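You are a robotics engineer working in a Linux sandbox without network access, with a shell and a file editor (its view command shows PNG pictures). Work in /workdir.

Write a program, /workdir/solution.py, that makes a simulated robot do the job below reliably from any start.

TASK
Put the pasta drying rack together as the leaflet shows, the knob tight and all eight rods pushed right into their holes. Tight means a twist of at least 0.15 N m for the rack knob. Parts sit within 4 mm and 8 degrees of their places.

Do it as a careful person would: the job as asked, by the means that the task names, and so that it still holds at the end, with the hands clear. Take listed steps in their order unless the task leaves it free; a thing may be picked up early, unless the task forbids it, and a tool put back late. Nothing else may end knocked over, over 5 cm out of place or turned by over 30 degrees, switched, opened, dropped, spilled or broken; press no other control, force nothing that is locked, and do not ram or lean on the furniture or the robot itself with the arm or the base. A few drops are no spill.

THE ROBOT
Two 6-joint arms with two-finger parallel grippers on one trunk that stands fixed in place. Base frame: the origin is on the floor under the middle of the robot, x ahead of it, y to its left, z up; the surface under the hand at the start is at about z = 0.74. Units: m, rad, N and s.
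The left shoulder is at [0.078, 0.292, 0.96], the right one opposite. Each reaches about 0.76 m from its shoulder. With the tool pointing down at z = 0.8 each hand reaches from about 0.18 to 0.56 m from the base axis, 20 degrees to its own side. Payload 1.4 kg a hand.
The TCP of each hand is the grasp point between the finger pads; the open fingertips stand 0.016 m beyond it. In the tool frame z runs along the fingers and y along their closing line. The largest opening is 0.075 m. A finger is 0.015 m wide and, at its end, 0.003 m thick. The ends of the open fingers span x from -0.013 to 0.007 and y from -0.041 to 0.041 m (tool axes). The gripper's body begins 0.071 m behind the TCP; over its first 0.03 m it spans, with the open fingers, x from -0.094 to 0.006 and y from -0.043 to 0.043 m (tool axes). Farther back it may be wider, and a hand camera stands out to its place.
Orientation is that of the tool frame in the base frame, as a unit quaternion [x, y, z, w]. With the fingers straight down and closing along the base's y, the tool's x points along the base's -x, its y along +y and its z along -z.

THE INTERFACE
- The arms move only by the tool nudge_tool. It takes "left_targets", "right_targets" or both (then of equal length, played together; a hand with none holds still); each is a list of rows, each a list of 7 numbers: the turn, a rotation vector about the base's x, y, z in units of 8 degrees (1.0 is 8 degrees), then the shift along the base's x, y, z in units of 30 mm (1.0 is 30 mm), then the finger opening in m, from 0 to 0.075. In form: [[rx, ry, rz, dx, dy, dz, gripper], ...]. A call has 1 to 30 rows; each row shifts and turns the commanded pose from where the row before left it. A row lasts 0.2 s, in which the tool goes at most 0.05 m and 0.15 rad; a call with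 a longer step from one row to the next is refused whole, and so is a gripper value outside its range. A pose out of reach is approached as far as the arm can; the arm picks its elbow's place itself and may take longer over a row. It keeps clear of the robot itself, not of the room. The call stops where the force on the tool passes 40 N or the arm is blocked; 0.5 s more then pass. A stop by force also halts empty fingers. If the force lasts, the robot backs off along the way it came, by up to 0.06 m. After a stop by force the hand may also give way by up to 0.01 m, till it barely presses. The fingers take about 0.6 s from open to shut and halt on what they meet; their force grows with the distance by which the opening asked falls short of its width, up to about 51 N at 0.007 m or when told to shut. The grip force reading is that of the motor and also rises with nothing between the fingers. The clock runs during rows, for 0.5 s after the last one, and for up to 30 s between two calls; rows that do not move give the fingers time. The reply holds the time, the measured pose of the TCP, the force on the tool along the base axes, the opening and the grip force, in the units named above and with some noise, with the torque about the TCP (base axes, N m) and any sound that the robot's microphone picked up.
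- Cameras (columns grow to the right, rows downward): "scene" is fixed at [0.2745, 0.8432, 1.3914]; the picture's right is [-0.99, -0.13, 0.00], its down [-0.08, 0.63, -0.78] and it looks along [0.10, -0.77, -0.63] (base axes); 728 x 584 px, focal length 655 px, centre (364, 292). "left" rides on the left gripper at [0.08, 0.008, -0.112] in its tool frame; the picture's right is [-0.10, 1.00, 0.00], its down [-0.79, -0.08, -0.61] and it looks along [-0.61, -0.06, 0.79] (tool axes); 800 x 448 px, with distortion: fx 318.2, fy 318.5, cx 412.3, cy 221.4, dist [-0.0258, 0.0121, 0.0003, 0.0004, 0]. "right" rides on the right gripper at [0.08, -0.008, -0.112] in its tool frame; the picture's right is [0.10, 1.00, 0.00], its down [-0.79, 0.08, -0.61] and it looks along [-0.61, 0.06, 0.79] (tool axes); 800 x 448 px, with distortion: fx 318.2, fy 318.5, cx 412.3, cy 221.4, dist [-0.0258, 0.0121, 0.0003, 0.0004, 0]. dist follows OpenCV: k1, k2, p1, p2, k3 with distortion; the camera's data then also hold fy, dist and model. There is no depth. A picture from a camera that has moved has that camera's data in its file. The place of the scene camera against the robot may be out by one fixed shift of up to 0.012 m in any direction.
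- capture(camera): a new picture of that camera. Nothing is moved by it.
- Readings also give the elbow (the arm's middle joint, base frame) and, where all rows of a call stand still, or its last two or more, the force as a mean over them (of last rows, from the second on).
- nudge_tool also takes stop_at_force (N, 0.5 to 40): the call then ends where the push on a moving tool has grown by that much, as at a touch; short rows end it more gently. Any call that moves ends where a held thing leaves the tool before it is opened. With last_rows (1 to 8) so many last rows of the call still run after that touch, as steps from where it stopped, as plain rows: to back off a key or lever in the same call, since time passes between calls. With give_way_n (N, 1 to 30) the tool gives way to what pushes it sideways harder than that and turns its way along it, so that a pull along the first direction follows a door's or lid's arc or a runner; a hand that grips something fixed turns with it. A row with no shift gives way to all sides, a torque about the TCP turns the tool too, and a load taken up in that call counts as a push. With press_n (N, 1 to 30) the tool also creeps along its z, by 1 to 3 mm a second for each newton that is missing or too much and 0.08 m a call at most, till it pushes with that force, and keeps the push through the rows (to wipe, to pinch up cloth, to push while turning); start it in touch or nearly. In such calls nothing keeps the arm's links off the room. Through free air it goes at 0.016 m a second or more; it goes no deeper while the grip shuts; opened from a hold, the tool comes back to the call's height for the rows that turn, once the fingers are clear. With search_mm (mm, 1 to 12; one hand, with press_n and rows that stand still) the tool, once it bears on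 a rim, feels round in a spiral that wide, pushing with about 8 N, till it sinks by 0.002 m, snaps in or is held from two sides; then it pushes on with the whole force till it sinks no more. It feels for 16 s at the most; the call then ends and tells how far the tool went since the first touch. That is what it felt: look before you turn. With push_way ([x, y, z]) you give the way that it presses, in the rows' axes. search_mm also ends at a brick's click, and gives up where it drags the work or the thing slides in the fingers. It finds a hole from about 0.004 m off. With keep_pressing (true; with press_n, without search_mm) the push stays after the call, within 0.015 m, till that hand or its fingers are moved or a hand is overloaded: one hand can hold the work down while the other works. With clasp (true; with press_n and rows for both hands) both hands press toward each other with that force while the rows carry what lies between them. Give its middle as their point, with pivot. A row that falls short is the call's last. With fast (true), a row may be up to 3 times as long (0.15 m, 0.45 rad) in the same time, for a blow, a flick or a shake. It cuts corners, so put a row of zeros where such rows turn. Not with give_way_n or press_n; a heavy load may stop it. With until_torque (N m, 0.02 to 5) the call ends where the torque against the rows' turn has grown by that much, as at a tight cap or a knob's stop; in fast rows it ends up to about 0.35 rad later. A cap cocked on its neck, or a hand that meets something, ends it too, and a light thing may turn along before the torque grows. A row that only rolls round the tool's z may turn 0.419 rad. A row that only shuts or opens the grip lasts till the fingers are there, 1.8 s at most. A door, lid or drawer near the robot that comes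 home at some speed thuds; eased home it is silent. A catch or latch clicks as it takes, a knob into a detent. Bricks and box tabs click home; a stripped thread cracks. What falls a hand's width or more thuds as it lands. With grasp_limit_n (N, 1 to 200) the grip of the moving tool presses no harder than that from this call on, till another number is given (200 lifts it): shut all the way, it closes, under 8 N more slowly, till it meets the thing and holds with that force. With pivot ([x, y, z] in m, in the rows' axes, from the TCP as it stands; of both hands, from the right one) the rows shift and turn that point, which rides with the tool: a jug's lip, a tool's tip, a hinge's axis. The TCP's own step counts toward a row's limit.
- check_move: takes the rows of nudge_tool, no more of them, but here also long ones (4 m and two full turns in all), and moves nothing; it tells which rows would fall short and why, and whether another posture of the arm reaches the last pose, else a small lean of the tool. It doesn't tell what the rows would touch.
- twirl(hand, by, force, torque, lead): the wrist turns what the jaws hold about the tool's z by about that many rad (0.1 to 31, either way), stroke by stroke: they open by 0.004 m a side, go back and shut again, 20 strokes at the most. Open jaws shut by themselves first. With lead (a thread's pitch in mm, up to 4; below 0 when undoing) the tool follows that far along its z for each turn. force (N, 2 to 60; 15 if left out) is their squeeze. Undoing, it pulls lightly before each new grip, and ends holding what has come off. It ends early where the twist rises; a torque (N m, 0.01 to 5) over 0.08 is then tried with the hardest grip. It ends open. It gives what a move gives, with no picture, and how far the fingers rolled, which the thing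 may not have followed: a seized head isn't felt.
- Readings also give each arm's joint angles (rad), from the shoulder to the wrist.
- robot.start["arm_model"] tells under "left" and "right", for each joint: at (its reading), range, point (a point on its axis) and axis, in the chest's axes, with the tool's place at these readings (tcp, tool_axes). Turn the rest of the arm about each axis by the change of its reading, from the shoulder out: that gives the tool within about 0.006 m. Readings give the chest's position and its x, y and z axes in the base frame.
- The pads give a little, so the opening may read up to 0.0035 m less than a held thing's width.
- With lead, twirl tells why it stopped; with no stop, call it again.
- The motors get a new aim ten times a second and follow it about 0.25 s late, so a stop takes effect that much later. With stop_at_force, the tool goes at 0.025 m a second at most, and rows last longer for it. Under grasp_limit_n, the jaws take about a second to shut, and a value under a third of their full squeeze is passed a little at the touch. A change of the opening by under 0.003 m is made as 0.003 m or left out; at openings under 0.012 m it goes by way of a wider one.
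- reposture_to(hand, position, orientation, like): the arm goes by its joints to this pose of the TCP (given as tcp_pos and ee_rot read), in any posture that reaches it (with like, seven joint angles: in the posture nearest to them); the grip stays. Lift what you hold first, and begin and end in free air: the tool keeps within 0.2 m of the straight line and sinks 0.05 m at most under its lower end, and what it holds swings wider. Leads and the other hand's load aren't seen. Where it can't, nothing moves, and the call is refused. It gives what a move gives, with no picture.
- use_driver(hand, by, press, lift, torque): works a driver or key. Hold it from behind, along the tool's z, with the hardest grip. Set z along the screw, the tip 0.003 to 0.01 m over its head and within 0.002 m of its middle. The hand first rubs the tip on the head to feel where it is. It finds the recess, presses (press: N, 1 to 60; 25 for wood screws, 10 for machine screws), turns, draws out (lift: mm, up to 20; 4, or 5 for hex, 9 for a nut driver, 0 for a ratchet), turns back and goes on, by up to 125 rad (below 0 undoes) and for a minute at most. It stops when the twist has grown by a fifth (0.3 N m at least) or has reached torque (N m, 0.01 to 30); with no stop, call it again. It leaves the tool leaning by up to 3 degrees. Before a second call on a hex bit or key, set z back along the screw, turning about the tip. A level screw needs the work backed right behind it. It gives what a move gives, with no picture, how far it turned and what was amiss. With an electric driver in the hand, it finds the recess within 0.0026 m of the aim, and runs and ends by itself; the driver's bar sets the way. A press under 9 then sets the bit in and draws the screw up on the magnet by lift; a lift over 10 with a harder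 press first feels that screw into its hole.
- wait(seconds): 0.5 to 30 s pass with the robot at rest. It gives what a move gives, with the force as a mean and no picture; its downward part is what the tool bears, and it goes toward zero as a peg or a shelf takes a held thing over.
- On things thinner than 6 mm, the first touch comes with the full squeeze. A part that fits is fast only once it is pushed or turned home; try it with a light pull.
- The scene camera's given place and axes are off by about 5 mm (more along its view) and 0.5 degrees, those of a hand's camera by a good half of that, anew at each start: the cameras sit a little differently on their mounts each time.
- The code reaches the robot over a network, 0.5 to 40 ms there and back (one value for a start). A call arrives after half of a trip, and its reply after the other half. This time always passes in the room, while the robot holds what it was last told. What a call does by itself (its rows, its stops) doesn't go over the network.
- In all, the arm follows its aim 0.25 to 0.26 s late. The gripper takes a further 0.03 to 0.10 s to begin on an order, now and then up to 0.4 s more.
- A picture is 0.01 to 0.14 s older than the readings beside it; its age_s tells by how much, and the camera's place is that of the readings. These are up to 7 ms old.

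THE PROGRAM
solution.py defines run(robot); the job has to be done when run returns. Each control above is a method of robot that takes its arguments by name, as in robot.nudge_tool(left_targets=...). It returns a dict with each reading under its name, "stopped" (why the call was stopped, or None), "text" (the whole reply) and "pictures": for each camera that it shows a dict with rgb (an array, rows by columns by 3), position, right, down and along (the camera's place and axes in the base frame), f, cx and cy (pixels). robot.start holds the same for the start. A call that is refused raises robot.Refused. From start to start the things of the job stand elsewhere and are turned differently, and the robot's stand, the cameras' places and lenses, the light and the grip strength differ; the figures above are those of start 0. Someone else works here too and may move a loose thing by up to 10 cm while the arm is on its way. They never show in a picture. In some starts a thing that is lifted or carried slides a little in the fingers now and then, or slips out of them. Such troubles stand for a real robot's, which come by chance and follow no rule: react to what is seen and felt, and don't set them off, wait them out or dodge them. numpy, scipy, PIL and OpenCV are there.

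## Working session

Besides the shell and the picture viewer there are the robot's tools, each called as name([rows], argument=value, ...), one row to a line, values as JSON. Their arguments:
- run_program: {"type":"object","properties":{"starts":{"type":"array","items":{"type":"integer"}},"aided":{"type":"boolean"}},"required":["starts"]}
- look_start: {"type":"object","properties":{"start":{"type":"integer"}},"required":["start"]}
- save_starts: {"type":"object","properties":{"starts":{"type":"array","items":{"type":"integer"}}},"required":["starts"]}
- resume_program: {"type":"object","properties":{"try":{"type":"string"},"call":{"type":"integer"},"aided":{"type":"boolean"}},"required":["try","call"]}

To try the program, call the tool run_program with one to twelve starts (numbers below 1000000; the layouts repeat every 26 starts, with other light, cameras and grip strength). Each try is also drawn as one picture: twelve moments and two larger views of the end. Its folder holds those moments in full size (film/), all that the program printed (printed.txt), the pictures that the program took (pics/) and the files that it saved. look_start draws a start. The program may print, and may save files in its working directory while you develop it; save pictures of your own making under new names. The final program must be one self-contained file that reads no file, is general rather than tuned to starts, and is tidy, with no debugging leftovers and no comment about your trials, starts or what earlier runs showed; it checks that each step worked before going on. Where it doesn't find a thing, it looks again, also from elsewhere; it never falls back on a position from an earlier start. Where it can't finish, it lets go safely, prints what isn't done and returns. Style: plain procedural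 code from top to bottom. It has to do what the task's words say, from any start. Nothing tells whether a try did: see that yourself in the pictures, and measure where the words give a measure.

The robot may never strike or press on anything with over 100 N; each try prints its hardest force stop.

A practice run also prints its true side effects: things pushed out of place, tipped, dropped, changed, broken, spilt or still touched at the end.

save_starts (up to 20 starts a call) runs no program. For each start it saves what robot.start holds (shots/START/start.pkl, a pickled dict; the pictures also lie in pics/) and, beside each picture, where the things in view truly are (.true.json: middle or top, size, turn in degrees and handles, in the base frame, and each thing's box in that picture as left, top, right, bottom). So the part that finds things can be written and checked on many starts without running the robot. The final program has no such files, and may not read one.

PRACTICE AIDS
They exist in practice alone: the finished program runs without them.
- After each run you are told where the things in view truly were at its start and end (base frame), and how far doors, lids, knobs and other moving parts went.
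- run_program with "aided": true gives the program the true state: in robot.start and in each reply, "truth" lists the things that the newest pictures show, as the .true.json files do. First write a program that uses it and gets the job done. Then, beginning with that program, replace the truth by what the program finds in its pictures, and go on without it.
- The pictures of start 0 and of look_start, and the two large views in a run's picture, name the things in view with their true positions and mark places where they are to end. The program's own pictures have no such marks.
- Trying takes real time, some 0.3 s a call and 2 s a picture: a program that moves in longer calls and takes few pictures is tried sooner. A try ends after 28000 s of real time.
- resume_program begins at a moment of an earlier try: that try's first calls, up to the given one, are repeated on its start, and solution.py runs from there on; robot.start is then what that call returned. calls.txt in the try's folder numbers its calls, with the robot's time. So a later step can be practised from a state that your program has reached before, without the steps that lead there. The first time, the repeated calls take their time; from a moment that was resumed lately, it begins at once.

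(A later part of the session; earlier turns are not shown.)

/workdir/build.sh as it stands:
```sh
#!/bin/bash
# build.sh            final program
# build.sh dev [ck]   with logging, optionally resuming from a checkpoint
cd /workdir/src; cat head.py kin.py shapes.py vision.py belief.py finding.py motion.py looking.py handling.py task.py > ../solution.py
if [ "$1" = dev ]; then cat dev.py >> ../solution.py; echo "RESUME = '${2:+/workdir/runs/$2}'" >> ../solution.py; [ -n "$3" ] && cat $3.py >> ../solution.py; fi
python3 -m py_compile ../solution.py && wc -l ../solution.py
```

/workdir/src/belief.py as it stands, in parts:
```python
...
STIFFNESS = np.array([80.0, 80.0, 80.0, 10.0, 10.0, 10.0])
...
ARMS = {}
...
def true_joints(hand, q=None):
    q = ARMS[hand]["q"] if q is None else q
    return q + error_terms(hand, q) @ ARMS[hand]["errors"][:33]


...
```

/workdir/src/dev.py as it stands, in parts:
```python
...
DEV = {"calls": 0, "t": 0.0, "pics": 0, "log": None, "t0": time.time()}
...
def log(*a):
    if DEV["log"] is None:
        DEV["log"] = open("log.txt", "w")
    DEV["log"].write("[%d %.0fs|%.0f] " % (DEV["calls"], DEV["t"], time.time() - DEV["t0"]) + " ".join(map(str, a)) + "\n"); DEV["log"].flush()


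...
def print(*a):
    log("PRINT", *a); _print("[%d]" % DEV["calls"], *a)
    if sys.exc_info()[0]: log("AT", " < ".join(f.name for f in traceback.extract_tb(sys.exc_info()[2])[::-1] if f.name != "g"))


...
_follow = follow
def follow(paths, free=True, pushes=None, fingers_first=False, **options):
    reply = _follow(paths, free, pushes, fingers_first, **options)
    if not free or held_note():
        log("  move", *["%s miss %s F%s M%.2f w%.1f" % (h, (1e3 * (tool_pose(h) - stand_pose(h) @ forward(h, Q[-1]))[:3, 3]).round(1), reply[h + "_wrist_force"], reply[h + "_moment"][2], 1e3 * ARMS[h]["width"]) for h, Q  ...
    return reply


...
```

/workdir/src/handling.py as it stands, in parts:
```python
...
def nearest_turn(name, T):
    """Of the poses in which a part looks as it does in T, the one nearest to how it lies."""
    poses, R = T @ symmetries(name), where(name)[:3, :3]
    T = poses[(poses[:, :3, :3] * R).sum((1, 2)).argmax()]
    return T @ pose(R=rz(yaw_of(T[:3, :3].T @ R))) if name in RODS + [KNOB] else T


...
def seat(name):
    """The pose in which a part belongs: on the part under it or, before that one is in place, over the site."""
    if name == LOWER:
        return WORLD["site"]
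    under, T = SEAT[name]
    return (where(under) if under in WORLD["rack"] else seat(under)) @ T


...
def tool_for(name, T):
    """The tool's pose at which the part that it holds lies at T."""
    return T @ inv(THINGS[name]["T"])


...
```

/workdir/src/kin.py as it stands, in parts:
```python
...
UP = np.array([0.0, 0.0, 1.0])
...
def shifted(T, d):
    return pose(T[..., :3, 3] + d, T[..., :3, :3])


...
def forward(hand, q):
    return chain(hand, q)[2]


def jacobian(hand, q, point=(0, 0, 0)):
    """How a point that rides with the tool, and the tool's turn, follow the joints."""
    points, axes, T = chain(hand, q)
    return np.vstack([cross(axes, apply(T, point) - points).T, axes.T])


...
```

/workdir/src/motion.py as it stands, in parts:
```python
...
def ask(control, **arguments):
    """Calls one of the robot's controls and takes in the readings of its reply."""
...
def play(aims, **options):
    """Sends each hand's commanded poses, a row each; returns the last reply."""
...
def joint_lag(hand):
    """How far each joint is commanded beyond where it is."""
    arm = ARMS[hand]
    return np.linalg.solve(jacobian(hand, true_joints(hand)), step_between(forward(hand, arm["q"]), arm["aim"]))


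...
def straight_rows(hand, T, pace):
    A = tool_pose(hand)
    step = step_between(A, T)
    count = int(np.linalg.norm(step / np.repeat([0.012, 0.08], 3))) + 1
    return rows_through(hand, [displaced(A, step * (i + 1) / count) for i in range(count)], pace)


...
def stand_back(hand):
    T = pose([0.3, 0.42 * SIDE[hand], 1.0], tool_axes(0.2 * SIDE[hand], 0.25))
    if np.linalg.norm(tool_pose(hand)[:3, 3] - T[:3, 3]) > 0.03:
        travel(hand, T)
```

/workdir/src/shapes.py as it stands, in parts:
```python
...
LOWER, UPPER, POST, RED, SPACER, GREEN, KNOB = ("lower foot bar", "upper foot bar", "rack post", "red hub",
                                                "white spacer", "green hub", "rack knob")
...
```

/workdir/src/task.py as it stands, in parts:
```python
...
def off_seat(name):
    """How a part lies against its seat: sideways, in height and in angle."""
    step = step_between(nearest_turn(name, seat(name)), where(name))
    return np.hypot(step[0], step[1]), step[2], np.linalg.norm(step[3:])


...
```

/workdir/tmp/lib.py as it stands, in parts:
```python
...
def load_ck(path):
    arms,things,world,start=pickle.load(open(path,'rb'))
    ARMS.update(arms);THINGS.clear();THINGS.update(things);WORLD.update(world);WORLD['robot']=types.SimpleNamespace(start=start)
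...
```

```bash
cd /workdir; for s in 2 3; do echo == $s; grep -v "see scene" runs/035_start$s/log.txt | sed -n '/FIT_ON SP/,/JOIN_RACK SP/p' | sed -E 's/ F\[[^]]*\] M[-0-9.]* w[0-9.]*//; s/\|[0-9]+\]/]/' | cut -c1-130 | head -48; done
```

```text
== 2
[171 276s] FIT_ON SP
[172 284s]   move right miss [ 0.1 -2.2 -1.1] | SP [ 0.1 -2.2 86. ] [-0.4  0.2 -0.1]
[173 284s]   see right SP 0.97/0.3 PO 0.88/0.6 RE 0.98/0.6 r1 0.90/0.2 KN 0.11/0.1 | SP [-0.5 -2.7 85.7] [-0.3 -0.2 -0.3]
[174 288s]   move left miss [0.2 2.8 0.7] | SP [-0.6 -2.4 85.9] [-0.3 -0.2 -0.3]
[175 288s]   see left SP 0.85/3.6 PO 0.86/1.1 RE 0.96/1.2 r6 0.84/1.3 r5 0.90/1.4 | SP [-2.4 -4.3 86.6] [ 0.2 -0.5  0. ]
[176 288s]   see right SP 0.97/0.0 PO 0.86/0.1 RE 0.98/0.1 r1 0.89/0.2 KN 0.11/0.2 | SP [-2.4 -4.3 86.5] [ 0.3 -0.7  0.1]
[177 290s]   move right miss [ 0.8 -0.1  1.7] | SP [ 0.8 -0.1 64.7] [ 0.1 -0.4  0.2]
[178 290s]   move right miss [-0.1 -0.3 -1.6] | SP [-0.1 -0.4 61.4] [-0.2  0.2  0.1]
[179 291s]   move right miss [-0.5  0.1 -1.2] | SP [-0.5  0.1 61.8] [ 0.   0.4 -0.1]
[180 291s]   see left SP 0.89/1.0 PO 0.80/0.4 RE 0.96/0.4 r6 0.82/0.6 r5 0.87/0.6 | SP [-0.4  0.4 61.3] [-0.6  1.   0.4]
[181 291s]   see right SP 0.98/0.2 PO 0.95/0.4 RE 0.98/0.4 r1 0.90/0.5 KN 0.10/0.5 | SP [-0.3  0.3 61.3] [-0.3  0.6  0.4]
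[182 293s]   move right miss [1.6 1.5 5.1] | SP [ 1.6  1.5 57. ] [ 0.4 -0.2  0.1]
[183 293s]   see left SP 0.93/0.2 PO 0.79/0.7 RE 0.96/0.9 r6 0.84/0.2 r5 0.90/0.2 | SP [ 1.3  0.4 57.1] [ 0.6 -0.4  0. ]
[184 293s]   see right SP 0.97/0.1 PO 0.94/0.7 RE 0.98/0.8 r1 0.91/0.7 KN 0.10/0.6 | SP [ 1.1  1.1 57.4] [ 0.6 -0.6  0.1]
[185 295s]   move right miss [-0.4  0.1 -2.3] | SP [-0.4  0.1 60. ] [ 0.2 -0.   0.2]
[186 295s]   see left SP 0.89/0.1 PO 0.80/0.6 RE 0.93/0.8 r6 0.84/0.1 r5 0.90/0.1 | SP [ 0.4 -0.1 59.9] [0.1 0.2 0.1]
[187 295s]   see right SP 0.97/0.1 PO 0.94/0.6 RE 0.98/0.7 r1 0.93/0.4 KN 0.10/0.4 | SP [ 0.1  0.7 60.1] [ 0.1 -0.   0.1]
[188 297s]   move right miss [2.6 3.3 6.1] | SP [ 2.6  3.3 58. ] [ 0.9 -0.8 -0.3]
[189 297s]   see left SP 0.89/0.1 PO 0.82/0.7 RE 0.97/1.0 r6 0.82/0.1 r5 0.90/0.1 | SP [ 1.9  2.2 58. ] [ 1.  -0.9 -0.2]
[190 297s]   see right SP 0.96/0.1 PO 0.93/0.5 RE 0.98/0.5 r1 0.92/0.4 KN 0.10/0.4 | SP [ 1.8  2.8 58.2] [ 1.  -1.  -0.2]
[191 299s]   move right miss [-0.9  0.8 -1.6] | SP [-0.9  0.7 61.6] [-0.  -0.   0.4]
[192 299s]   see left SP 0.89/0.2 PO 0.83/0.6 RE 0.97/0.8 r6 0.85/0.1 r5 0.90/0.1 | SP [-0.   0.9 61.4] [-0.3  0.4  0.5]
[193 299s]   see right SP 0.98/0.1 PO 0.95/0.6 RE 0.98/0.7 r1 0.92/0.3 KN 0.10/0.3 | SP [-0.3  1.5 61.5] [-0.2  0.2  0.5]
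[194 301s]   move right miss [1.6 2.5 5.1] | SP [ 1.6  2.5 57. ] [ 0.6 -0.7  0.2]
[195 301s]   see left SP 0.91/0.3 PO 0.71/1.0 RE 0.93/1.4 r6 0.84/0.1 r5 0.90/0.1 | SP [ 0.4  0.9 57. ] [ 0.7 -0.8  0.2]
[196 301s]   see right SP 0.98/0.2 PO 0.93/0.3 RE 0.98/0.3 r1 0.91/0.3 KN 0.07/0.3 | SP [ 0.3  1.2 57. ] [ 0.9 -1.1  0.3]
[197 303s]   move right miss [-0.3  0.  -1.9] | SP [-0.3  0.  60.1] [ 0.2  0.1 -0.3]
[198 303s]   see left SP 0.86/0.4 PO 0.88/1.0 RE 0.97/1.3 r6 0.84/0.1 r5 0.90/0.1 | SP [ 1.3  0.6 59.9] [-0.1  0.6 -0.3]
[199 303s]   see right SP 0.97/0.1 PO 0.94/0.4 RE 0.98/0.3 r1 0.90/0.9 KN 0.09/0.9 | SP [ 1.4  0.7 60. ] [-0.2  0.5 -0.4]
[200 305s]   move right miss [2.4 1.5 6. ] | SP [ 2.4  1.5 58. ] [ 0.6 -0.7 -0.1]
[200 305s] PRINT Setback: the white spacer does not go on
[200 305s] AT fit_on < next_step < next_step < work
[200 305s] GET_CLEAR
[201 307s]   move right miss [-0.6  0.3 -0.8] | SP [ 1.8  1.8 86.2] [ 0.6 -0.7  0.2]
[202 307s]   see left PO 0.78/0.2 RE 0.94/0.2 r5 0.90/0.1 r6 0.86/0.1 r7 0.86/0.2 r8 0.89/0.1 | SP [ 1.6  1.7 86.2] [ 0.7 -0.7  0.
[203 307s]   see right PO 0.85/0.1 RE 0.98/0.1 KN 0.08/0.2 r1 0.89/0.2 r2 0.87/0.2 r3 0.86/0.2 r4 0.86/0.2 | SP [ 1.6  1.8 86.2] [
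[203 307s] STEP
[204 307s] FIT_ON SP
[205 314s]   move left miss [ 2.1 -0.6 -1.1] | SP [ 1.8  2.  86.5] [ 0.7 -0.7  0.3]
[206 315s]   move right miss [ 0.5  0.4 -0.9] | SP [ 0.5  0.4 86.1] [-0.1  0.2 -0. ]
[207 315s]   see right SP 0.98/0.1 PO 0.88/0.3 RE 0.98/0.4 r1 0.92/0.1 KN 0.11/0.1 | SP [ 0.7  0.8 86. ] [ 0.1  0.1 -0.2]
[208 319s]   move left miss [-0.8  0.4 -0.5] | SP [ 0.7  0.8 86.1] [ 0.1  0.1 -0.2]
[209 319s]   see left SP 0.88/0.5 PO 0.78/0.2 RE 0.96/0.2 r6 0.86/0.4 r5 0.90/0.4 | SP [ 0.5  0.6 86.2] [ 0.1  0.1 -0.2]
[210 319s]   see right SP 0.98/0.1 PO 0.88/0.0 RE 0.98/0.0 r1 0.92/0.0 KN 0.11/0.0 | SP [ 0.5  0.6 86.2] [ 0.2  0.  -0.2]
[211 321s]   move right miss [0.8 0.1 2. ] | SP [ 0.8  0.1 64.9] [ 0.2 -0.3 -0.1]
[212 322s]   move right miss [-1.3 -0.5 -1.7] | SP [-1.2 -0.5 61.4] [-0.1  0.3  0.2]
[213 322s]   move right miss [-1.1 -1.2 -3.2] | SP [-1.2 -1.3 60.4] [-0.4  0.5  0.1]
[214 322s]   see left SP 0.89/0.0 PO 0.87/0.0 RE 0.96/0.1 r6 0.88/0.1 r5 0.90/0.1 | SP [-1.2 -1.3 60.4] [-0.5  0.5  0.1]
== 3
[179 229s] FIT_ON SP
[180 233s]   move right miss [ 0.5 -0.6  1.5] | SP [ 0.6 -0.6 88.6] [ 0.3 -0.4 -0.1]
[181 233s]   see right SP 0.96/0.3 PO 0.85/0.6 RE 0.98/0.6 r7 0.86/1.0 r8 0.92/1.0 | SP [ 0.9 -0.7 88.9] [ 0.1 -0.3 -0. ]
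[182 237s]   move left miss [ 2.1  0.7 -3.1] | SP [ 0.7 -0.6 88.4] [ 0.  -0.2  0. ]
[183 237s]   see left SP 0.73/2.6 PO 0.74/0.5 RE 0.96/0.5 r4 0.82/0.6 r3 0.67/0.6 | SP [-0.7 -2.1 88.9] [ 0.4 -0.7  0.1]
[184 237s]   see right SP 0.95/0.0 PO 0.83/0.1 RE 0.98/0.1 r7 0.87/0.2 r8 0.92/0.2 | SP [-0.7 -2.  88.9] [ 0.3 -0.6  0.1]
[185 239s]   move right miss [ 0.  -0.  -0.3] | SP [ 0.  -0.1 62.7] [-0.1  0.1 -0. ]
[186 239s]   see left SP 0.88/0.4 PO 0.78/0.1 RE 0.97/0.1 r4 0.81/0.1 r3 0.65/0.1 | SP [-0.   0.1 62.4] [-0.2  0.1  0.1]
[187 239s]   see right SP 0.93/0.2 PO 0.88/0.5 RE 0.98/0.4 r7 0.91/0.8 r8 0.89/0.8 | SP [-0.2  0.3 62.4] [-0.1  0.1  0.1]
[188 241s]   move right miss [-0.2  0.2  2.5] | SP [-0.2  0.2 54.5] [-0.1  0.1  0. ]
[189 241s]   see left SP 0.91/0.2 PO 0.72/0.1 RE 0.96/0.1 r4 0.82/0.1 r3 0.64/0.1 | SP [-0.1  0.2 54.3] [-0.   0.1  0.2]
[190 241s]   see right SP 0.98/0.2 PO 0.90/0.3 RE 0.96/0.3 r7 0.91/0.3 r8 0.90/0.3 | SP [-0.3  0.4 54.3] [0.  0.1 0.1]
[191 243s]   move right miss [-0.5 -0.3 -3.6] | SP [-0.5 -0.3 55.7] [-0.   0.2 -0.1]
[192 243s]   see left SP 0.92/0.3 PO 0.74/0.3 RE 0.97/0.5 r4 0.78/0.1 r3 0.70/0.1 | SP [-0.3 -0.8 55.6] [ 0.   0.3 -0. ]
[193 243s]   see right SP 0.98/0.1 PO 0.80/0.8 RE 0.99/0.9 r7 0.88/0.8 r8 0.90/0.8 | SP [-0.8 -0.  55.7] [-0.   0.2 -0.1]
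[194 245s]   move right miss [2.3 1.2 5.3] | SP [ 2.4  1.3 57.4] [ 0.6 -1.  -0.2]
[195 245s]   see left SP 0.91/0.1 PO 0.79/1.2 RE 0.96/1.7 r4 0.78/0.1 r3 0.66/0.1 | SP [ 0.7  0.3 57.5] [ 1.  -1.6 -0.2]
[196 245s]   see right SP 0.95/0.1 PO 0.76/0.1 RE 0.94/0.0 r7 0.89/0.1 r8 0.89/0.1 | SP [ 0.6  0.3 57.4] [ 1.  -1.6 -0.2]
[197 247s]   move right miss [ 1.3  0.5 -0.8] | SP [ 1.3  0.5 61.6] [-0.   0.1  0.1]
[198 247s]   see left SP 0.92/0.3 PO 0.73/1.3 RE 0.96/1.7 r4 0.80/0.1 r3 0.66/0.1 | SP [ 2.7  1.7 61.8] [-0.1  0.3  0.2]
[199 247s]   see right SP 0.96/0.0 PO 0.84/0.8 RE 0.98/0.8 r7 0.91/0.4 r6 0.90/0.4 | SP [ 3.2  1.1 61.7] [-0.1  0.4  0.2]
[200 249s]   move right miss [3.1 0.5 6.3] | SP [ 3.2  0.5 58.3] [ 0.6 -0.6 -0.1]
[201 249s]   see left SP 0.92/0.4 PO 0.79/0.6 RE 0.97/0.6 r4 0.79/0.1 r3 0.68/0.1 | SP [ 2.9  0.8 58.5] [ 0.8 -0.8 -0.1]
[202 249s]   see right SP 0.95/0.1 PO 0.78/0.4 RE 0.98/0.4 r7 0.91/0.3 r8 0.89/0.3 | SP [ 3.1  0.6 58.5] [ 0.7 -0.8 -0.2]
[203 251s]   move right miss [ 1.1 -0.1 -0.9] | SP [ 1.1 -0.1 62.6] [-0.1  0.1 -0.1]
[204 251s]   see left SP 0.90/0.3 PO 0.72/0.2 RE 0.96/0.2 r4 0.82/0.1 r3 0.69/0.1 | SP [ 1.3  0.1 62.3] [-0.2  0.2 -0.1]
[205 251s]   see right SP 0.94/0.1 PO 0.85/0.2 RE 0.98/0.3 r7 0.89/0.4 r8 0.89/0.4 | SP [ 1.2  0.5 62.3] [-0.3  0.2 -0.1]
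[206 254s]   move right miss [2.1 2.2 5.8] | SP [ 2.2  2.3 57.9] [ 0.4 -0.6  0.1]
[206 254s] PRINT Setback: the white spacer does not go on
[206 254s] AT fit_on < next_step < next_step < work
[206 254s] GET_CLEAR
[207 255s]   move right miss [ 0.3  0.4 -1. ] | SP [ 2.5  2.6 86. ] [ 0.3 -0.7  0.1]
[208 255s]   see left PO 0.73/0.3 RE 0.97/0.4 r1 0.78/0.1 r2 0.77/0.1 r3 0.68/0.1 r4 0.76/0.1 | SP [ 2.6  2.2 86. ] [ 0.3 -0.6  0.
[209 255s]   see right PO 0.88/0.4 RE 0.98/0.3 r5 0.91/0.6 r6 0.91/0.6 r7 0.86/0.6 r8 0.92/0.6 | SP [ 2.8  2.1 86. ] [ 0.3 -0.7  0
[209 255s] STEP
[210 255s] FIT_ON SP
[211 259s]   move left miss [ 0.4 -2.2 -0.4] | SP [ 3.   2.3 86.1] [ 0.4 -0.7  0. ]
[212 260s]   move right miss [ 0.5  0.8 -1.3] | SP [ 0.6  0.8 85.8] [ 0.1 -0.1  0.1]
[213 260s]   see right SP 0.95/0.1 PO 0.85/0.3 RE 0.98/0.3 r7 0.91/0.3 r8 0.92/0.3 | SP [ 0.4  1.1 85.6] [-0.1  0.   0.2]
[214 264s]   move left miss [ 1.7  3.5 -2. ] | SP [ 0.5  1.1 85.8] [-0.  -0.   0.2]
[215 264s]   see left SP 0.72/0.5 PO 0.75/0.5 RE 0.96/0.4 r4 0.77/0.8 r3 0.69/0.8 | SP [ 0.3  0.9 85.9] [ 0.2 -0.3  0.2]
[216 264s]   see right SP 0.95/0.1 PO 0.85/0.1 RE 0.98/0.1 r7 0.89/0.0 r8 0.92/0.0 | SP [ 0.4  0.9 85.9] [ 0.1 -0.2  0.1]
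[217 266s]   move right miss [ 0.2 -0.3  2.2] | SP [ 0.2 -0.3 65.2] [ 0.2 -0.2 -0.1]
[218 267s]   move right miss [ 0.2 -0.1  1.2] | SP [ 0.6 -0.1 64.4] [ 0.2 -0.1 -0.3]
[219 267s]   move right miss [ 0.6  0.1 -3. ] | SP [ 0.5 -0.1 60.3] [-0.3  0.2  0.2]
[220 267s]   see left SP 0.91/0.1 PO 0.80/0.1 RE 0.97/0.1 r4 0.82/0.1 r3 0.72/0.1 | SP [ 0.4 -0.2 60.4] [-0.1  0.1  0.1]
[221 267s]   see right SP 0.96/0.1 PO 0.84/0.1 RE 0.97/0.1 r7 0.88/0.2 r8 0.88/0.2 | SP [ 0.4 -0.1 60.6] [-0.1  0.1  0.1]
[222 269s]   move right miss [ 0.8 -0.5 -0. ] | SP [ 0.8 -0.5 52. ] [-0.1 -0.  -0.1]
```

```bash
cd /workdir; cat tmp/lib.py | head -50; cat > tmp/j1.py <<'EOF'
import sys; sys.path.insert(0,'/workdir'); 
exec(open('/workdir/tmp/lib.py').read())
run,hand=sys.argv[1],sys.argv[2]
last=None
for c in sys.argv[3:]:
    load_ck('/workdir/runs/%s/ck/%03d_m.pkl'%(run,int(c)))
    a=ARMS[hand]; q=a['q']
    print(c,'dq',(1e3*(q-last)).round(1) if last is not None else q,'lag',(1e3*(joint_lag(hand)+a['load']/STIFFNESS-a['droop'])).round(1),'fr',(1e3*a['friction']).round(1),'dr',(1e3*a['droop']).round(1))
    last=q
print(np.linalg.solve(jacobian(hand,true_joints(hand)),[0,0,-1,0,0,0]))
EOF
python3 tmp/j1.py 035_start3 right 181 186 189 192 195 198 201 204 213 220
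```

```text
import pickle,json,time,sys,types
for f in ('head','kin','shapes','vision','belief','finding','motion','looking','handling'): exec(compile(open(f'/workdir/src/{f}.py').read(),f,'exec'))
np.set_printoptions(precision=3,suppress=True,linewidth=200)
def true_pose(t):
    y=np.radians(t['yaw'])
    if t['name']=='rack post': R=rz(y)@rx(-np.pi/2)
    elif t['name']=='drying rod': R=rz(y)@ry(np.pi/2)
    else: R=rz(y)
    return pose(t['centre'],R)
def draw(pic,Ss,sc=1):
    im=cv2.resize(pic['rgb'],None,fx=sc,fy=sc,interpolation=cv2.INTER_CUBIC)
    for S in Ss:
        for i,(u,v) in enumerate(S['uv']):
            cv2.circle(im,(int(round(((u+.5)*sc-.5)*4)),int(round(((v+.5)*sc-.5)*4))),3,(0,255,255),-1,cv2.LINE_AA,2)
    return im
def save(f,im): cv2.imwrite('/workdir/tmp/'+f,im[...,::-1])
def load_truth(s):
    st=pickle.load(open(f'/workdir/shots/{s}/start.pkl','rb'));begin(types.SimpleNamespace(start=st))
    TR={}
    for c in('scene','left','right'):
        for t in json.load(open(f'/workdir/shots/{s}/pics/000_{c}.true.json'))['things']: TR[(t['name'],tuple(t['centre']))]=t
    for t in TR.values():
        if t['name'] in SHAPES: enter(t['name'],true_pose(t))
    for side in (1,-1):
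        rods=[t for t in TR.values() if t['name']=='drying rod' and t['centre'][1]*side>0]
        assert len(rods)==4
        rest=pose([*np.mean([t['centre'] for t in rods],0)[:2],TABLE],rz(np.radians(rods[0]['yaw'])))
        for rod,o in zip(RODS[4*len(WORLD['rests']):],ROD_ROW): enter(rod,rest@pose([0,o,ROD_ON_REST],ry(np.pi/2)))
        WORLD['rests'].append(rest)
    return st,TR
def load_ck(path):
    arms,things,world,start=pickle.load(open(path,'rb'))
    ARMS.update(arms);THINGS.clear();THINGS.update(things);WORLD.update(world);WORLD['robot']=types.SimpleNamespace(start=start)
def load_pic(f):
    p=json.load(open(f+'.json')); p['rgb']=cv2.imread(f+'.png')[...,::-1].copy()
    return develop(p,f.split('_')[-1])
def free_fit(p,camera,C0=None,doubt=(.006,.02)):
    """true camera pose for a picture with things fixed"""
    saved=snapshot(); P=WORLD['P']; 
    if C0 is not None:
        M=inv(ARMS[camera]['mount'])@inv(tool_pose(camera))@C0
        e=ARMS[camera]['errors'].copy(); e[MOUNT]=np.concatenate([M[:3,3],turn_vector(M)]); ARMS[camera]['errors']=e
    pic=develop(p,camera); i=np.arange(SIZE)[SLOT[camera]][MOUNT]
    for k in range(2):
        WORLD['P']=np.zeros((SIZE,SIZE)); WORLD['P'][i,i]=np.array([doubt[0]]*3+[doubt[1]]*3)**2
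        sc,_=fit_picture(pic,[n for n in THINGS if n in SHAPES and n not in RODS])
    C=camera_state(pic)[0]; restore(saved); WORLD['P']=P
    return C,sc
181 dq [ 0.64   0.286  1.351  0.702  1.473 -0.175] lag [ 5.7 16.4  3.6 -1.5 -5.  -3.9] fr [ 4.6 14.4  6.1  4.9  6.2  4.2] dr [ 0.4  1.7 -4.   5.4  0.5  0.1]
186 dq [  3.2   9.3  87.3 -78.9   1.9   6. ] lag [ 4.7 12.9  7.  -6.1  3.3  3.5] fr [ 4.6 14.   6.2  5.1  6.2  4.1] dr [ 0.5 -0.  -1.9  2.4  0.4 -0.4]
189 dq [ -1.1  -3.3  35.2 -33.1  -0.3   0.1] lag [  2.3 -15.7  20.3 -19.    4.9   4.3] fr [ 4.6 14.   6.2  5.1  6.2  4.1] dr [ 0.5 -0.  -1.9  2.4  0.4 -0.4]
192 dq [-2.3 -0.6 -6.1  8.3  2.4  2.9] lag [  1.7  -5.5 -19.9  16.    5.3   1.7] fr [ 4.6 14.   6.2  5.1  6.2  4.1] dr [ 0.5 -0.  -1.9  2.4  0.4 -0.4]
195 dq [ -0.2  -7.8  16.5 -33.1   5.   -2. ] lag [ 0.3 -6.4  7.1  7.9  2.2 -5.2] fr [ 4.6 14.   6.2  5.1  6.2  4.1] dr [ 0.5 -0.  -1.9  2.4  0.4 -0.4]
198 dq [ -5.7  34.5 -78.8  78.9 -11.4  -4.9] lag [-0.9  6.5 -0.2  4.6 -1.6 -0.7] fr [ 4.6 14.   6.2  5.1  6.2  4.1] dr [ 0.5 -0.  -1.9  2.4  0.4 -0.4]
201 dq [  5.  -22.9  54.1 -54.    6.    4. ] lag [  4.  -12.2  22.7  -7.5   7.4   4. ] fr [ 4.6 14.   6.2  5.1  6.2  4.1] dr [ 0.5 -0.  -1.9  2.4  0.4 -0.4]
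204 dq [  2.5  12.3 -42.2  50.7   1.2  -0.1] lag [ 5.1  7.8 -1.8  4.4  5.9 -0. ] fr [ 4.6 14.   6.2  5.1  6.2  4.1] dr [ 0.5 -0.  -1.9  2.4  0.4 -0.4]
213 dq [ -3.4   4.7 -95.7  83.4  -4.9  -4. ] lag [-0.8  2.  -8.6  9.3 -5.7  2.3] fr [ 4.6 14.   7.1  6.6  6.1  4.1] dr [ 0.4 -0.1 -3.1  5.4  0.7 -0.3]
220 dq [ -1.6  -7.1 106.3 -89.7  -0.1  -2. ] lag [-2.3  4.7  8.2 -6.8 -6.2 -1. ] fr [ 4.6 13.2  7.2  6.5  6.1  3. ] dr [ 0.2  2.9 -1.2  5.1  0.5  0.6]
[-0.    -0.319  4.404 -4.085 -0.    -0.   ]
```

```bash
cd /workdir; grep -E "^\[(180|185|188|191|194|197|200|203|206) .*move" runs/035_start3/log.txt | cut -c1-150; sed -n '186,196p' runs/035_start3/calls.txt | cut -c1-900
```

```text
[180 233s|374]   move right miss [ 0.5 -0.6  1.5] F[1.0, 0.8, 1.5] M-0.04 w27.4 | SP [ 0.6 -0.6 88.6] [ 0.3 -0.4 -0.1]
[185 239s|385]   move right miss [ 0.  -0.  -0.3] F[0.1, -0.2, 1.9] M0.02 w27.4 | SP [ 0.  -0.1 62.7] [-0.1  0.1 -0. ]
[188 241s|391]   move right miss [-0.2  0.2  2.5] F[2.0, 1.1, 1.5] M0.01 w27.4 | SP [-0.2  0.2 54.5] [-0.1  0.1  0. ]
[191 243s|396]   move right miss [-0.5 -0.3 -3.6] F[-0.5, 0.0, -1.3] M0.01 w27.4 | SP [-0.5 -0.3 55.7] [-0.   0.2 -0.1]
[194 245s|402]   move right miss [2.3 1.2 5.3] F[3.1, 2.4, 3.0] M-0.02 w27.4 | SP [ 2.4  1.3 57.4] [ 0.6 -1.  -0.2]
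[197 247s|408]   move right miss [ 1.3  0.5 -0.8] F[-2.7, -1.7, -1.9] M-0.01 w27.4 | SP [ 1.3  0.5 61.6] [-0.   0.1  0.1]
[200 249s|413]   move right miss [3.1 0.5 6.3] F[2.2, 1.1, 2.0] M0.04 w27.4 | SP [ 3.2  0.5 58.3] [ 0.6 -0.6 -0.1]
[203 251s|418]   move right miss [ 1.1 -0.1 -0.9] F[0.6, -0.2, 0.5] M-0.01 w27.4 | SP [ 1.1 -0.1 62.6] [-0.1  0.1 -0.1]
[206 254s|423]   move right miss [2.1 2.2 5.8] F[2.4, 0.7, 1.5] M-0.04 w27.4 | SP [ 2.2  2.3 57.9] [ 0.4 -0.6  0.1]
186 239.1 s capture
187 239.5 s capture
188 241.3 s nudge_tool
189 241.3 s capture
190 241.6 s capture
191 242.9 s nudge_tool
192 242.9 s capture
193 243.2 s capture
194 244.6 s nudge_tool
195 244.6 s capture
196 245.0 s capture
```

```bash
cd /workdir; cat > src/x1.py <<'EOF'


def work(robot):
    h = "right"
    def state(tag):
        a = ARMS[h]
        log(tag, "lag", (1e3 * (joint_lag(h) + a["load"] / STIFFNESS - a["droop"])).round(1), "z %.1f" % (1e3 * off_seat(SPACER)[1]))
    def to(height, pace, free=False):
        T = tool_for(SPACER, shifted(nearest_turn(SPACER, seat(SPACER)), height * UP))
        follow({h: straight_rows(h, T, pace)}, free); state("to %.0f" % (1e3 * height))
        ask("wait", seconds=1.0); state("   waited")
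    state("start")
    to(0.052, 0.12); to(0.059, 0.12)
    to(0.1, 0.2); to(0.09, 0.12); to(0.095, 0.12); to(0.087, 0.12); to(0.095, 0.12); to(0.09, 0.12)
    to(0.08, 0.12); to(0.07, 0.12); to(0.063, 0.12); to(0.07, 0.12)
    stand_back("left")
    to(0.063, 0.12); to(0.07, 0.12);  to(0.063, 0.12)
EOF
./build.sh dev 035_start3/ck/187_m.pkl x1
```

```text
2653 ../solution.py
```

resume_program(try="035_start3", call=187)

```text
start 3: the program ran to its end; ended at 286 s after 31 calls; force stops 0; side effects: pasta spacer is still touched; picture: runs/036_start3/film.png
truly, at the start (base frame, m): lower foot bar middle [0.5, 0.038, 0.754], turned -6.0 degrees; upper foot bar middle [0.325, -0.072, 0.754], turned 82.0 degrees; rack post middle [0.536, 0.122, 0.753], turned -95.0 degrees; red hub middle [0.468, -0.213, 0.752], turned -93.0 degrees; white spacer middle [0.695, -0.236, 0.757], turned 167.0 degrees; green hub middle [0.613, -0.061, 0.752], turned -156.0 degrees; drying rod middle [0.39, 0.345, 0.759], turned -100.0 degrees; drying rod middle [0.431, 0.337, 0.759], turned -100.0 degrees; drying rod middle [0.473, 0.33, 0.759], turned -100.0 degrees; drying rod middle [0.515, 0.323, 0.759], turned -100.0 degrees; drying rod middle [0.434, -0.408, 0.759], turned -122.0 degrees; drying rod middle [0.47, -0.43, 0.759], turned -122.0 degrees; drying rod middle [0.506, -0.453, 0.759], turned -122.0 degrees; drying rod middle [0.542, -0.475, 0.759], turned -122.0 degrees; rack knob middle [0.538, -0.243, 0.756], turned -18.0 degrees; rod rest middle [0.452, 0.334, 0.75], turned -100.0 degrees
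truly, at the end (base frame, m): lower foot bar middle [0.446, -0.003, 0.754], turned -45.0 degrees; upper foot bar middle [0.446, -0.003, 0.754], turned 44.0 degrees; rack post middle [0.446, -0.003, 0.876], turned -135.0 degrees; red hub middle [0.446, -0.003, 0.93], turned -45.0 degrees; white spacer middle [0.446, -0.002, 1.024], turned -136.0 degrees; green hub middle [0.613, -0.061, 0.752], turned -156.0 degrees; drying rod middle [0.39, 0.345, 0.759], turned -100.0 degrees; drying rod middle [0.431, 0.337, 0.759], turned -100.0 degrees; drying rod middle [0.473, 0.33, 0.759], turned -100.0 degrees; drying rod middle [0.515, 0.323, 0.759], turned -100.0 degrees; drying rod middle [0.434, -0.408, 0.759], turned -122.0 degrees; drying rod middle [0.47, -0.43, 0.759], turned -122.0 degrees; drying rod middle [0.506, -0.453, 0.759], turned -122.0 degrees; drying rod middle [0.542, -0.475, 0.759], turned -122.0 degrees; rack knob middle [0.538, -0.243, 0.756], turned -18.0 degrees; rod rest middle [0.452, 0.334, 0.75], turned -100.0 degrees
```

```bash
cd /workdir; cut -c1-150 runs/036_start3/log.txt
```

```text
[187 0s|223] start lag [ 4.7 12.9  6.9 -6.1  3.3  3.5] z 62.4
[188 241s|225]   move right miss [0.3 0.3 2.7] F[2.6, 2.0, 1.1] M0.04 w27.4 | SP [ 0.3  0.3 54.7] [ 0.1 -0.2  0.1]
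[188 241s|225] to 52 lag [  3.9 -11.4  13.   -9.1   3.9   5.8] z 54.7
[189 243s|226]    waited lag [  3.9 -11.5  12.9  -9.1   3.9   5.8] z 54.6
[190 244s|228]   move right miss [-0.2 -0.2 -2.3] F[-1.6, -1.8, -1.0] M0.05 w27.4 | SP [-0.2 -0.2 56.7] [-0.1  0.1  0.1]
[190 244s|228] to 59 lag [  4.2  12.7 -13.3  11.1   5.4   5.8] z 56.7
[191 245s|229]    waited lag [  4.2  12.7 -13.1  11.2   5.4   5.8] z 56.8
[192 247s|232]   move right miss [ 0.8  1.1 -2.4] F[-2.9, -1.6, -2.6] M0.03 w27.4 | SP [ 0.8  1.1 97.6] [-0.2  0.3 -0. ]
[192 247s|232] to 100 lag [0.6 4.  0.3 2.4 3.1 2.3] z 97.6
[193 249s|234]    waited lag [0.5 3.3 1.6 2.  3.1 2.2] z 97.7
[194 250s|236]   move right miss [1.5 0.5 1.6] F[1.9, 2.0, 1.9] M-0.02 w27.4 | SP [ 1.6  0.5 91.6] [-0.1 -0.2 -0.2]
[194 250s|236] to 90 lag [ -2.7 -19.1  20.8 -12.3  -4.1  -4. ] z 91.6
[195 252s|237]    waited lag [ -2.7 -18.8  20.3 -12.   -4.1  -4. ] z 91.6
[196 253s|239]   move right miss [0.2 0.4 1.9] F[-0.6, 0.7, -0.9] M-0.05 w27.4 | SP [ 0.2  0.4 96.9] [ 0.1 -0.1  0.2]
[196 253s|239] to 95 lag [ -2.  -14.9   1.5   1.5  -3.7  -1.2] z 96.9
[197 255s|241]    waited lag [ -1.4 -14.9   1.6   1.6  -1.9  -1. ] z 97.0
[198 256s|242]   move right miss [0.8 0.1 2.2] F[3.2, 2.5, 1.8] M0.02 w27.4 | SP [ 0.8  0.1 89.2] [ 0.1 -0.2 -0.1]
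[198 256s|242] to 87 lag [ -1.  -15.1  14.8  -9.3   3.5   3.5] z 89.2
[199 257s|244]    waited lag [ -1.3 -15.2  14.5  -9.4   2.6   3.4] z 89.1
[200 259s|245]   move right miss [ 1.3  1.1 -1.4] F[-2.8, -1.5, -3.6] M-0.02 w27.4 | SP [ 1.2  1.1 93.6] [-0.1  0.3 -0. ]
[200 259s|245] to 95 lag [ 1.5  1.5  6.3 -0.8 -4.2  1.1] z 93.6
[201 260s|247]    waited lag [ 1.2  1.5  6.8 -2.2 -4.2  1.1] z 93.6
[202 262s|249]   move right miss [1.5 0.1 1.7] F[3.4, 1.0, 1.7] M-0.03 w27.4 | SP [ 1.5  0.1 91.7] [-0.2 -0.1 -0.2]
[202 262s|249] to 90 lag [  0.3 -20.7  24.6 -17.2  -2.   -3.9] z 91.7
[203 263s|250]    waited lag [  0.2 -20.6  24.5 -17.3  -2.   -3.9] z 91.7
[204 265s|252]   move right miss [1.  0.6 2.1] F[2.2, 2.1, 1.8] M0.01 w27.4 | SP [ 1.   0.6 82.1] [-0.  -0.1  0. ]
[204 265s|252] to 80 lag [  0.5 -19.1  21.3 -13.9  -5.8  -2.2] z 82.1
[205 266s|254]    waited lag [  0.6 -19.2  21.1 -14.   -5.9  -2.2] z 82.1
[206 268s|256]   move right miss [0.2 0.4 1.9] F[3.3, 2.0, 1.9] M-0.03 w27.4 | SP [ 0.3  0.4 71.9] [-0.  -0.1  0.1]
[206 268s|256] to 70 lag [  0.3 -15.6  15.4 -11.5  -6.5   3.3] z 71.9
[207 269s|257]    waited lag [  0.2 -15.5  15.3 -11.6  -6.5   3.3] z 71.9
[208 271s|259]   move right miss [-0.7  0.3  2.5] F[-0.3, -0.6, -0.4] M0.03 w27.4 | SP [-0.7  0.3 65.5] [0.1 0.  0.2]
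[208 271s|259] to 63 lag [ -0.1 -12.4  13.3 -12.7  -2.3   4.5] z 65.5
[209 272s|261]    waited lag [  0.9 -11.8  12.2 -11.2  -2.2   4.5] z 65.6
[210 273s|262]   move right miss [ 0.2  0.  -1.2] F[-2.9, -2.6, -1.9] M0.03 w27.4 | SP [ 0.2  0.  68.8] [-0.   0.  -0.1]
[210 273s|262] to 70 lag [  0.1  12.8 -11.   10.6   4.    2.4] z 68.8
[211 275s|264]    waited lag [-0.5 11.8 -8.5  9.4  3.8  2.4] z 69.1
[212 278s|268]   move left miss [ 1.7 -2.4 -1.2] F[-0.9, -1.8, 0.4] M0.02 w75.0 | SP [ 0.4  0.3 69.1] [-0.   0.  -0.1]
[213 279s|270]   move right miss [0.4 0.4 2.2] F[3.8, 3.5, 2.0] M-0.04 w27.4 | SP [ 0.5  0.4 65.2] [ 0.2 -0.1 -0. ]
[213 279s|270] to 63 lag [  1.  -12.1  11.9  -7.6  -2.8  -3.8] z 65.2
[214 281s|271]    waited lag [ -0.1 -12.8  11.4  -7.7  -3.1  -3.7] z 64.8
[215 282s|273]   move right miss [ 0.6  0.9 -0.9] F[-3.1, -1.5, -2.7] M0.00 w27.4 | SP [ 0.6  0.9 69.1] [ 0.  -0.   0.1]
[215 282s|273] to 70 lag [-1.9  9.6 -5.4  8.8  0.5 -2.3] z 69.1
[216 283s|274]    waited lag [-1.1  9.4 -5.4  8.7  0.4 -0.3] z 69.1
[217 285s|276]   move right miss [1.  0.3 3.6] F[2.6, 0.4, 0.0] M0.04 w27.4 | SP [ 1.   0.3 66.6] [-0.1 -0.1 -0.1]
[217 285s|276] to 63 lag [ -1.5 -18.2  26.4 -20.6   3.2   3.9] z 66.6
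[218 286s|277]    waited lag [ -1.6 -18.1  26.3 -20.7   3.2   3.8] z 66.6
[218 286s|277] END
```

```bash
cd /workdir; cat > src/x1.py <<'EOF'


def work(robot):
    h = "right"
    a = ARMS[h]
    def step(d, n=1):
        q0 = a["q"].copy(); p0 = forward(h, q0)[:3, 3]
        r = play({h: [shifted(a["aim"], np.array(d) * 1e-3 * (i + 1) / n) for i in range(n)]})
        log(d, n, "moved", (1e3 * (forward(h, a["q"])[:3, 3] - p0)).round(1), "dq", (1e3 * (a["q"] - q0))[1:4].round(1), "lag", (1e3 * (joint_lag(h) + a["load"] / STIFFNESS))[1:4].round(1), "F", r[h + "_wrist_force"])
    step([0, 0, 10], 3)
    for i in range(14): step([0, 0, 1])
    for i in range(22): step([0, 0, -1])
    for i in range(4): step([0, 0, 6], 6)
    for i in range(4): step([0, 0, -6], 6)
EOF
./build.sh dev 035_start3/ck/187_m.pkl x1
```

```text
2650 ../solution.py
```

resume_program(try="035_start3", call=187)

```text
start 3: the program ran to its end; ended at 280 s after 45 calls; force stops 0; side effects: pasta spacer is still touched; picture: runs/037_start3/film.png
truly, at the start (base frame, m): lower foot bar middle [0.5, 0.038, 0.754], turned -6.0 degrees; upper foot bar middle [0.325, -0.072, 0.754], turned 82.0 degrees; rack post middle [0.536, 0.122, 0.753], turned -95.0 degrees; red hub middle [0.468, -0.213, 0.752], turned -93.0 degrees; white spacer middle [0.695, -0.236, 0.757], turned 167.0 degrees; green hub middle [0.613, -0.061, 0.752], turned -156.0 degrees; drying rod middle [0.39, 0.345, 0.759], turned -100.0 degrees; drying rod middle [0.431, 0.337, 0.759], turned -100.0 degrees; drying rod middle [0.473, 0.33, 0.759], turned -100.0 degrees; drying rod middle [0.515, 0.323, 0.759], turned -100.0 degrees; drying rod middle [0.434, -0.408, 0.759], turned -122.0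 degrees; drying rod middle [0.47, -0.43, 0.759], turned -122.0 degrees; drying rod middle [0.506, -0.453, 0.759], turned -122.0 degrees; drying rod middle [0.542, -0.475, 0.759], turned -122.0 degrees; rack knob middle [0.538, -0.243, 0.756], turned -18.0 degrees; rod rest middle [0.452, 0.334, 0.75], turned -100.0 degrees
truly, at the end (base frame, m): lower foot bar middle [0.446, -0.003, 0.754], turned -45.0 degrees; upper foot bar middle [0.446, -0.003, 0.754], turned 44.0 degrees; rack post middle [0.446, -0.003, 0.876], turned -135.0 degrees; red hub middle [0.446, -0.003, 0.93], turned -45.0 degrees; white spacer middle [0.446, 0.0, 1.017], turned -135.0 degrees; green hub middle [0.613, -0.061, 0.752], turned -156.0 degrees; drying rod middle [0.39, 0.345, 0.759], turned -100.0 degrees; drying rod middle [0.431, 0.337, 0.759], turned -100.0 degrees; drying rod middle [0.473, 0.33, 0.759], turned -100.0 degrees; drying rod middle [0.515, 0.323, 0.759], turned -100.0 degrees; drying rod middle [0.434, -0.408, 0.759], turned -122.0 degrees; drying rod middle [0.47, -0.43, 0.759], turned -122.0 degrees; drying rod middle [0.506, -0.453, 0.759], turned -122.0 degrees; drying rod middle [0.542, -0.475, 0.759], turned -122.0 degrees; rack knob middle [0.538, -0.243, 0.756], turned -18.0 degrees; rod rest middle [0.452, 0.334, 0.75], turned -100.0 degrees
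```

```bash
cd /workdir; cut -c1-150 runs/037_start3/log.txt
```

```text
[188 241s|3] [0, 0, 10] 3 moved [0.2 0.3 4.5] dq [  5.1 -25.9  23.1] lag [ 11.3 -13.4  14.2] F [-2.2, -1.8, -2.4]
[189 241s|4] [0, 0, 1] 1 moved [ 0.2 -0.2  1. ] dq [ 1.  -5.5  5. ] lag [ 10.7 -12.4  13.3] F [-2.1, -1.7, -2.1]
[190 242s|5] [0, 0, 1] 1 moved [-0.2  0.1  1.9] dq [-0.  -7.3  6.8] lag [11.1 -9.8 10.7] F [-2.9, -1.6, -2.0]
[191 243s|6] [0, 0, 1] 1 moved [0.2 0.1 1.5] dq [-0.  -4.9  3.1] lag [11.6 -9.4 11.7] F [-2.5, -1.4, -1.8]
[192 244s|7] [0, 0, 1] 1 moved [-0.1  0.2  0.7] dq [ 0.  -2.4  1.6] lag [ 12.1 -11.7  14.2] F [-2.1, -2.3, -1.8]
[193 244s|8] [0, 0, 1] 1 moved [ 0.  -0.1  1. ] dq [ 0.3 -4.5  4.3] lag [ 12.3 -11.8  14.1] F [-2.3, -2.4, -2.9]
[194 245s|9] [0, 0, 1] 1 moved [0.1 0.2 1.2] dq [ 2.1 -7.8  6.2] lag [10.7 -8.7 12.1] F [-3.0, -2.6, -0.9]
[195 246s|10] [0, 0, 1] 1 moved [0.4 0.2 0.7] dq [ 2.5 -6.2  4. ] lag [ 8.7 -7.1 12.2] F [-2.2, -2.8, -1.5]
[196 246s|11] [0, 0, 1] 1 moved [-0.2 -0.1  0.1] dq [-1.   0.8  0.2] lag [ 10.2 -12.6  16.2] F [-1.0, -1.2, -1.7]
[197 247s|12] [0, 0, 1] 1 moved [-0.1  0.3  1.7] dq [  3.1 -11.9  10.6] lag [ 7.7 -5.5  9.8] F [0.1, -0.9, -0.3]
[198 248s|13] [0, 0, 1] 1 moved [-0.4 -0.3 -0.3] dq [ 0.1 -0.3  2.6] lag [  8.1 -10.   11.5] F [-3.2, -1.9, -0.9]
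[199 249s|14] [0, 0, 1] 1 moved [-0.3  0.3  1.6] dq [-0.4 -5.   4.2] lag [ 9.2 -9.8 11.5] F [-2.4, -1.9, -2.1]
[200 249s|15] [0, 0, 1] 1 moved [ 0.1 -0.5  0.9] dq [ 0.4 -4.8  5. ] lag [ 9.3 -9.9 10.7] F [-1.8, -1.5, -1.8]
[201 250s|16] [0, 0, 1] 1 moved [0.2 0.6 1.7] dq [ 1.2 -7.   3.4] lag [ 8.9 -7.7 11.5] F [-2.4, -1.7, -1.6]
[202 251s|17] [0, 0, 1] 1 moved [-0.2 -0.5  0.6] dq [-0.8 -1.9  3.5] lag [ 10.3 -10.8  12.2] F [-2.3, -2.5, -3.0]
[203 251s|18] [0, 0, -1] 1 moved [ 0.2  0.3 -0.3] dq [ 0.9  0.1 -1.3] lag [ 8.8 -6.   9.3] F [-0.1, -0.4, -0.5]
[204 252s|19] [0, 0, -1] 1 moved [-0.  -0.  -0.2] dq [0.2 0.2 0. ] lag [ 7.8 -1.2  5. ] F [-0.9, 0.0, 0.3]
[205 253s|20] [0, 0, -1] 1 moved [0. 0. 0.] dq [0. 0. 0.] lag [7.2 3.7 0.8] F [0.5, -0.2, 1.4]
[206 254s|21] [0, 0, -1] 1 moved [-0.1  0.4  0. ] dq [ 0.2 -0.2 -0.3] lag [ 6.3  8.8 -3.2] F [-0.9, -0.3, 1.4]
[207 254s|22] [0, 0, -1] 1 moved [ 0.2  0.3 -0.1] dq [-0.2  1.7 -3.1] lag [ 5.9 11.9 -4.3] F [0.3, 0.3, 1.7]
[208 255s|23] [0, 0, -1] 1 moved [-0.  -0.  -0.1] dq [0.1 0.1 0. ] lag [ 5.2 16.7 -8.6] F [0.4, -0.4, 0.1]
[209 256s|24] [0, 0, -1] 1 moved [ 0.1  0.1 -2.1] dq [ 0.3  7.5 -6.7] lag [ 4.4 13.8 -6. ] F [0.9, 0.2, 0.6]
[210 256s|25] [0, 0, -1] 1 moved [ 0.3  0.3 -0.6] dq [ 0.1  2.9 -4.2] lag [ 3.7 15.7 -6.1] F [-0.8, 0.0, 1.1]
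[211 257s|26] [0, 0, -1] 1 moved [-0.2  0.3 -2.1] dq [-0.5  8.5 -7.2] lag [ 3.8 11.7 -2.9] F [0.6, -0.8, 1.1]
[212 258s|27] [0, 0, -1] 1 moved [-0.2 -0.2 -1.4] dq [ 0.5  3.7 -1.6] lag [ 2.7 12.8 -5.5] F [0.6, 0.3, 0.9]
[213 259s|28] [0, 0, -1] 1 moved [-0.1 -0.2 -2.3] dq [-0.5  9.  -6.7] lag [ 2.8  8.3 -2.9] F [1.8, 0.4, 1.2]
[214 259s|29] [0, 0, -1] 1 moved [-0.  -0.1 -0.9] dq [ 0.1  3.  -2. ] lag [ 2.2  9.9 -5. ] F [1.3, 0.9, 1.4]
[215 260s|30] [0, 0, -1] 1 moved [-0.3 -0.2 -2.1] dq [-1.2  9.1 -6.3] lag [ 3.   5.3 -2.7] F [1.7, 0.6, 1.7]
[216 261s|31] [0, 0, -1] 1 moved [ 0.1  0.3 -0.5] dq [ 0.8  1.2 -2.2] lag [ 1.7  8.7 -4.7] F [1.0, -0.1, 0.6]
[217 261s|32] [0, 0, -1] 1 moved [ 0.3  0.  -1.1] dq [-0.1  4.8 -5.2] lag [ 1.4  8.5 -3.7] F [0.7, 0.4, 1.2]
[218 262s|33] [0, 0, -1] 1 moved [ 0.   0.3 -0.2] dq [ 0.2  0.7 -1.5] lag [ 0.8 12.3 -6.4] F [0.6, 0.9, 0.7]
[219 263s|34] [0, 0, -1] 1 moved [-0.3 -0.1 -1.7] dq [-0.9  7.3 -5.2] lag [ 1.4  9.4 -5.2] F [1.2, 0.6, 0.4]
[220 264s|35] [0, 0, -1] 1 moved [-0.   0.1 -1.6] dq [ 0.   6.2 -5.8] lag [ 1.   7.7 -3.5] F [0.9, 0.9, 1.1]
[221 264s|36] [0, 0, -1] 1 moved [-0.  -0.  -0.1] dq [0.1 0.1 0. ] lag [ 0.5 12.1 -7.6] F [1.5, 0.9, 0.0]
[222 265s|37] [0, 0, -1] 1 moved [ 0.4  0.3 -1.5] dq [-0.1  7.1 -8.8] lag [ 0.3  9.3 -2.9] F [2.9, 1.4, 1.1]
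[223 266s|38] [0, 0, -1] 1 moved [0.2 0.2 0. ] dq [ 0.   0.5 -1.6] lag [-0.  13.3 -5.5] F [-0.1, 1.0, 1.5]
[224 266s|40] [0, 0, -1] 1 moved [-0.4 -0.1 -3.9] dq [ 0.8 12.  -8.4] lag [-1.1  5.5 -1. ] F [-1.9, -2.1, -0.3]
[225 268s|43] [0, 0, 6] 6 moved [ 0.2 -0.3  3.4] dq [ -0.7 -11.7  10.6] lag [ 1.6 -9.2 12.9] F [-0.7, 0.3, -1.7]
[226 270s|45] [0, 0, 6] 6 moved [-0.2 -0.6  5.9] dq [  0.9 -25.4  25.2] lag [  3.2 -11.3  12.4] F [-3.1, -1.0, -2.2]
[227 272s|47] [0, 0, 6] 6 moved [0.  0.4 8.3] dq [  0.5 -30.9  24.8] lag [ 6.1 -8.9 12.7] F [-1.8, -1.1, -0.6]
[228 273s|49] [0, 0, 6] 6 moved [-0.1 -0.4  7.5] dq [  1.5 -31.1  27.6] lag [ 8.6 -7.2 10.5] F [-2.3, -1.9, -2.0]
[229 275s|51] [0, 0, -6] 6 moved [ 0.2  0.4 -3. ] dq [ -0.2  12.2 -11.8] lag [ 4.7 10.3 -3.3] F [0.0, 0.5, 1.9]
[230 277s|54] [0, 0, -6] 6 moved [ 0.3  0.4 -5.9] dq [  0.   22.8 -21.2] lag [ 1.3 16.  -7.2] F [1.5, 0.0, 1.4]
[231 278s|56] [0, 0, -6] 6 moved [-0.1  0.1 -8.4] dq [ -0.8  32.5 -28.1] lag [-0.5 10.7 -3.8] F [0.8, 1.3, 0.3]
[232 280s|58] [0, 0, -6] 6 moved [ 0.1 -0.  -7.5] dq [ -0.2  28.6 -25.8] lag [-2.3  8.6 -2.4] F [1.3, 0.8, 1.5]
[232 280s|58] END
```

```bash
cd /workdir; cat > src/x1.py <<'EOF'


def work(robot):
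    h = "right"
    a = ARMS[h]
    def state(tag):
        log(tag, "lag", (1e3 * (joint_lag(h) + a["load"] / STIFFNESS - a["droop"])).round(1), "z %.1f" % (1e3 * off_seat(SPACER)[1]), DEV["reply"][h + "_wrist_force"])
    def to(height, pace, free=False):
        T = tool_for(SPACER, shifted(nearest_turn(SPACER, seat(SPACER)), height * UP))
        _follow({h: straight_rows(h, T, pace)}, free); state("to %.0f" % (1e3 * height))
        for k in range(2):
            play({h: [a["aim"]] * 3}); state("   zero rows")
    to(0.1, 0.2); to(0.09, 0.12); to(0.095, 0.12); to(0.087, 0.12); to(0.095, 0.12); to(0.09, 0.12)
    to(0.08, 0.12); to(0.07, 0.12); to(0.063, 0.12); to(0.07, 0.12); to(0.063, 0.12)
EOF
./build.sh dev 035_start3/ck/187_m.pkl x1
```

```text
2650 ../solution.py
```

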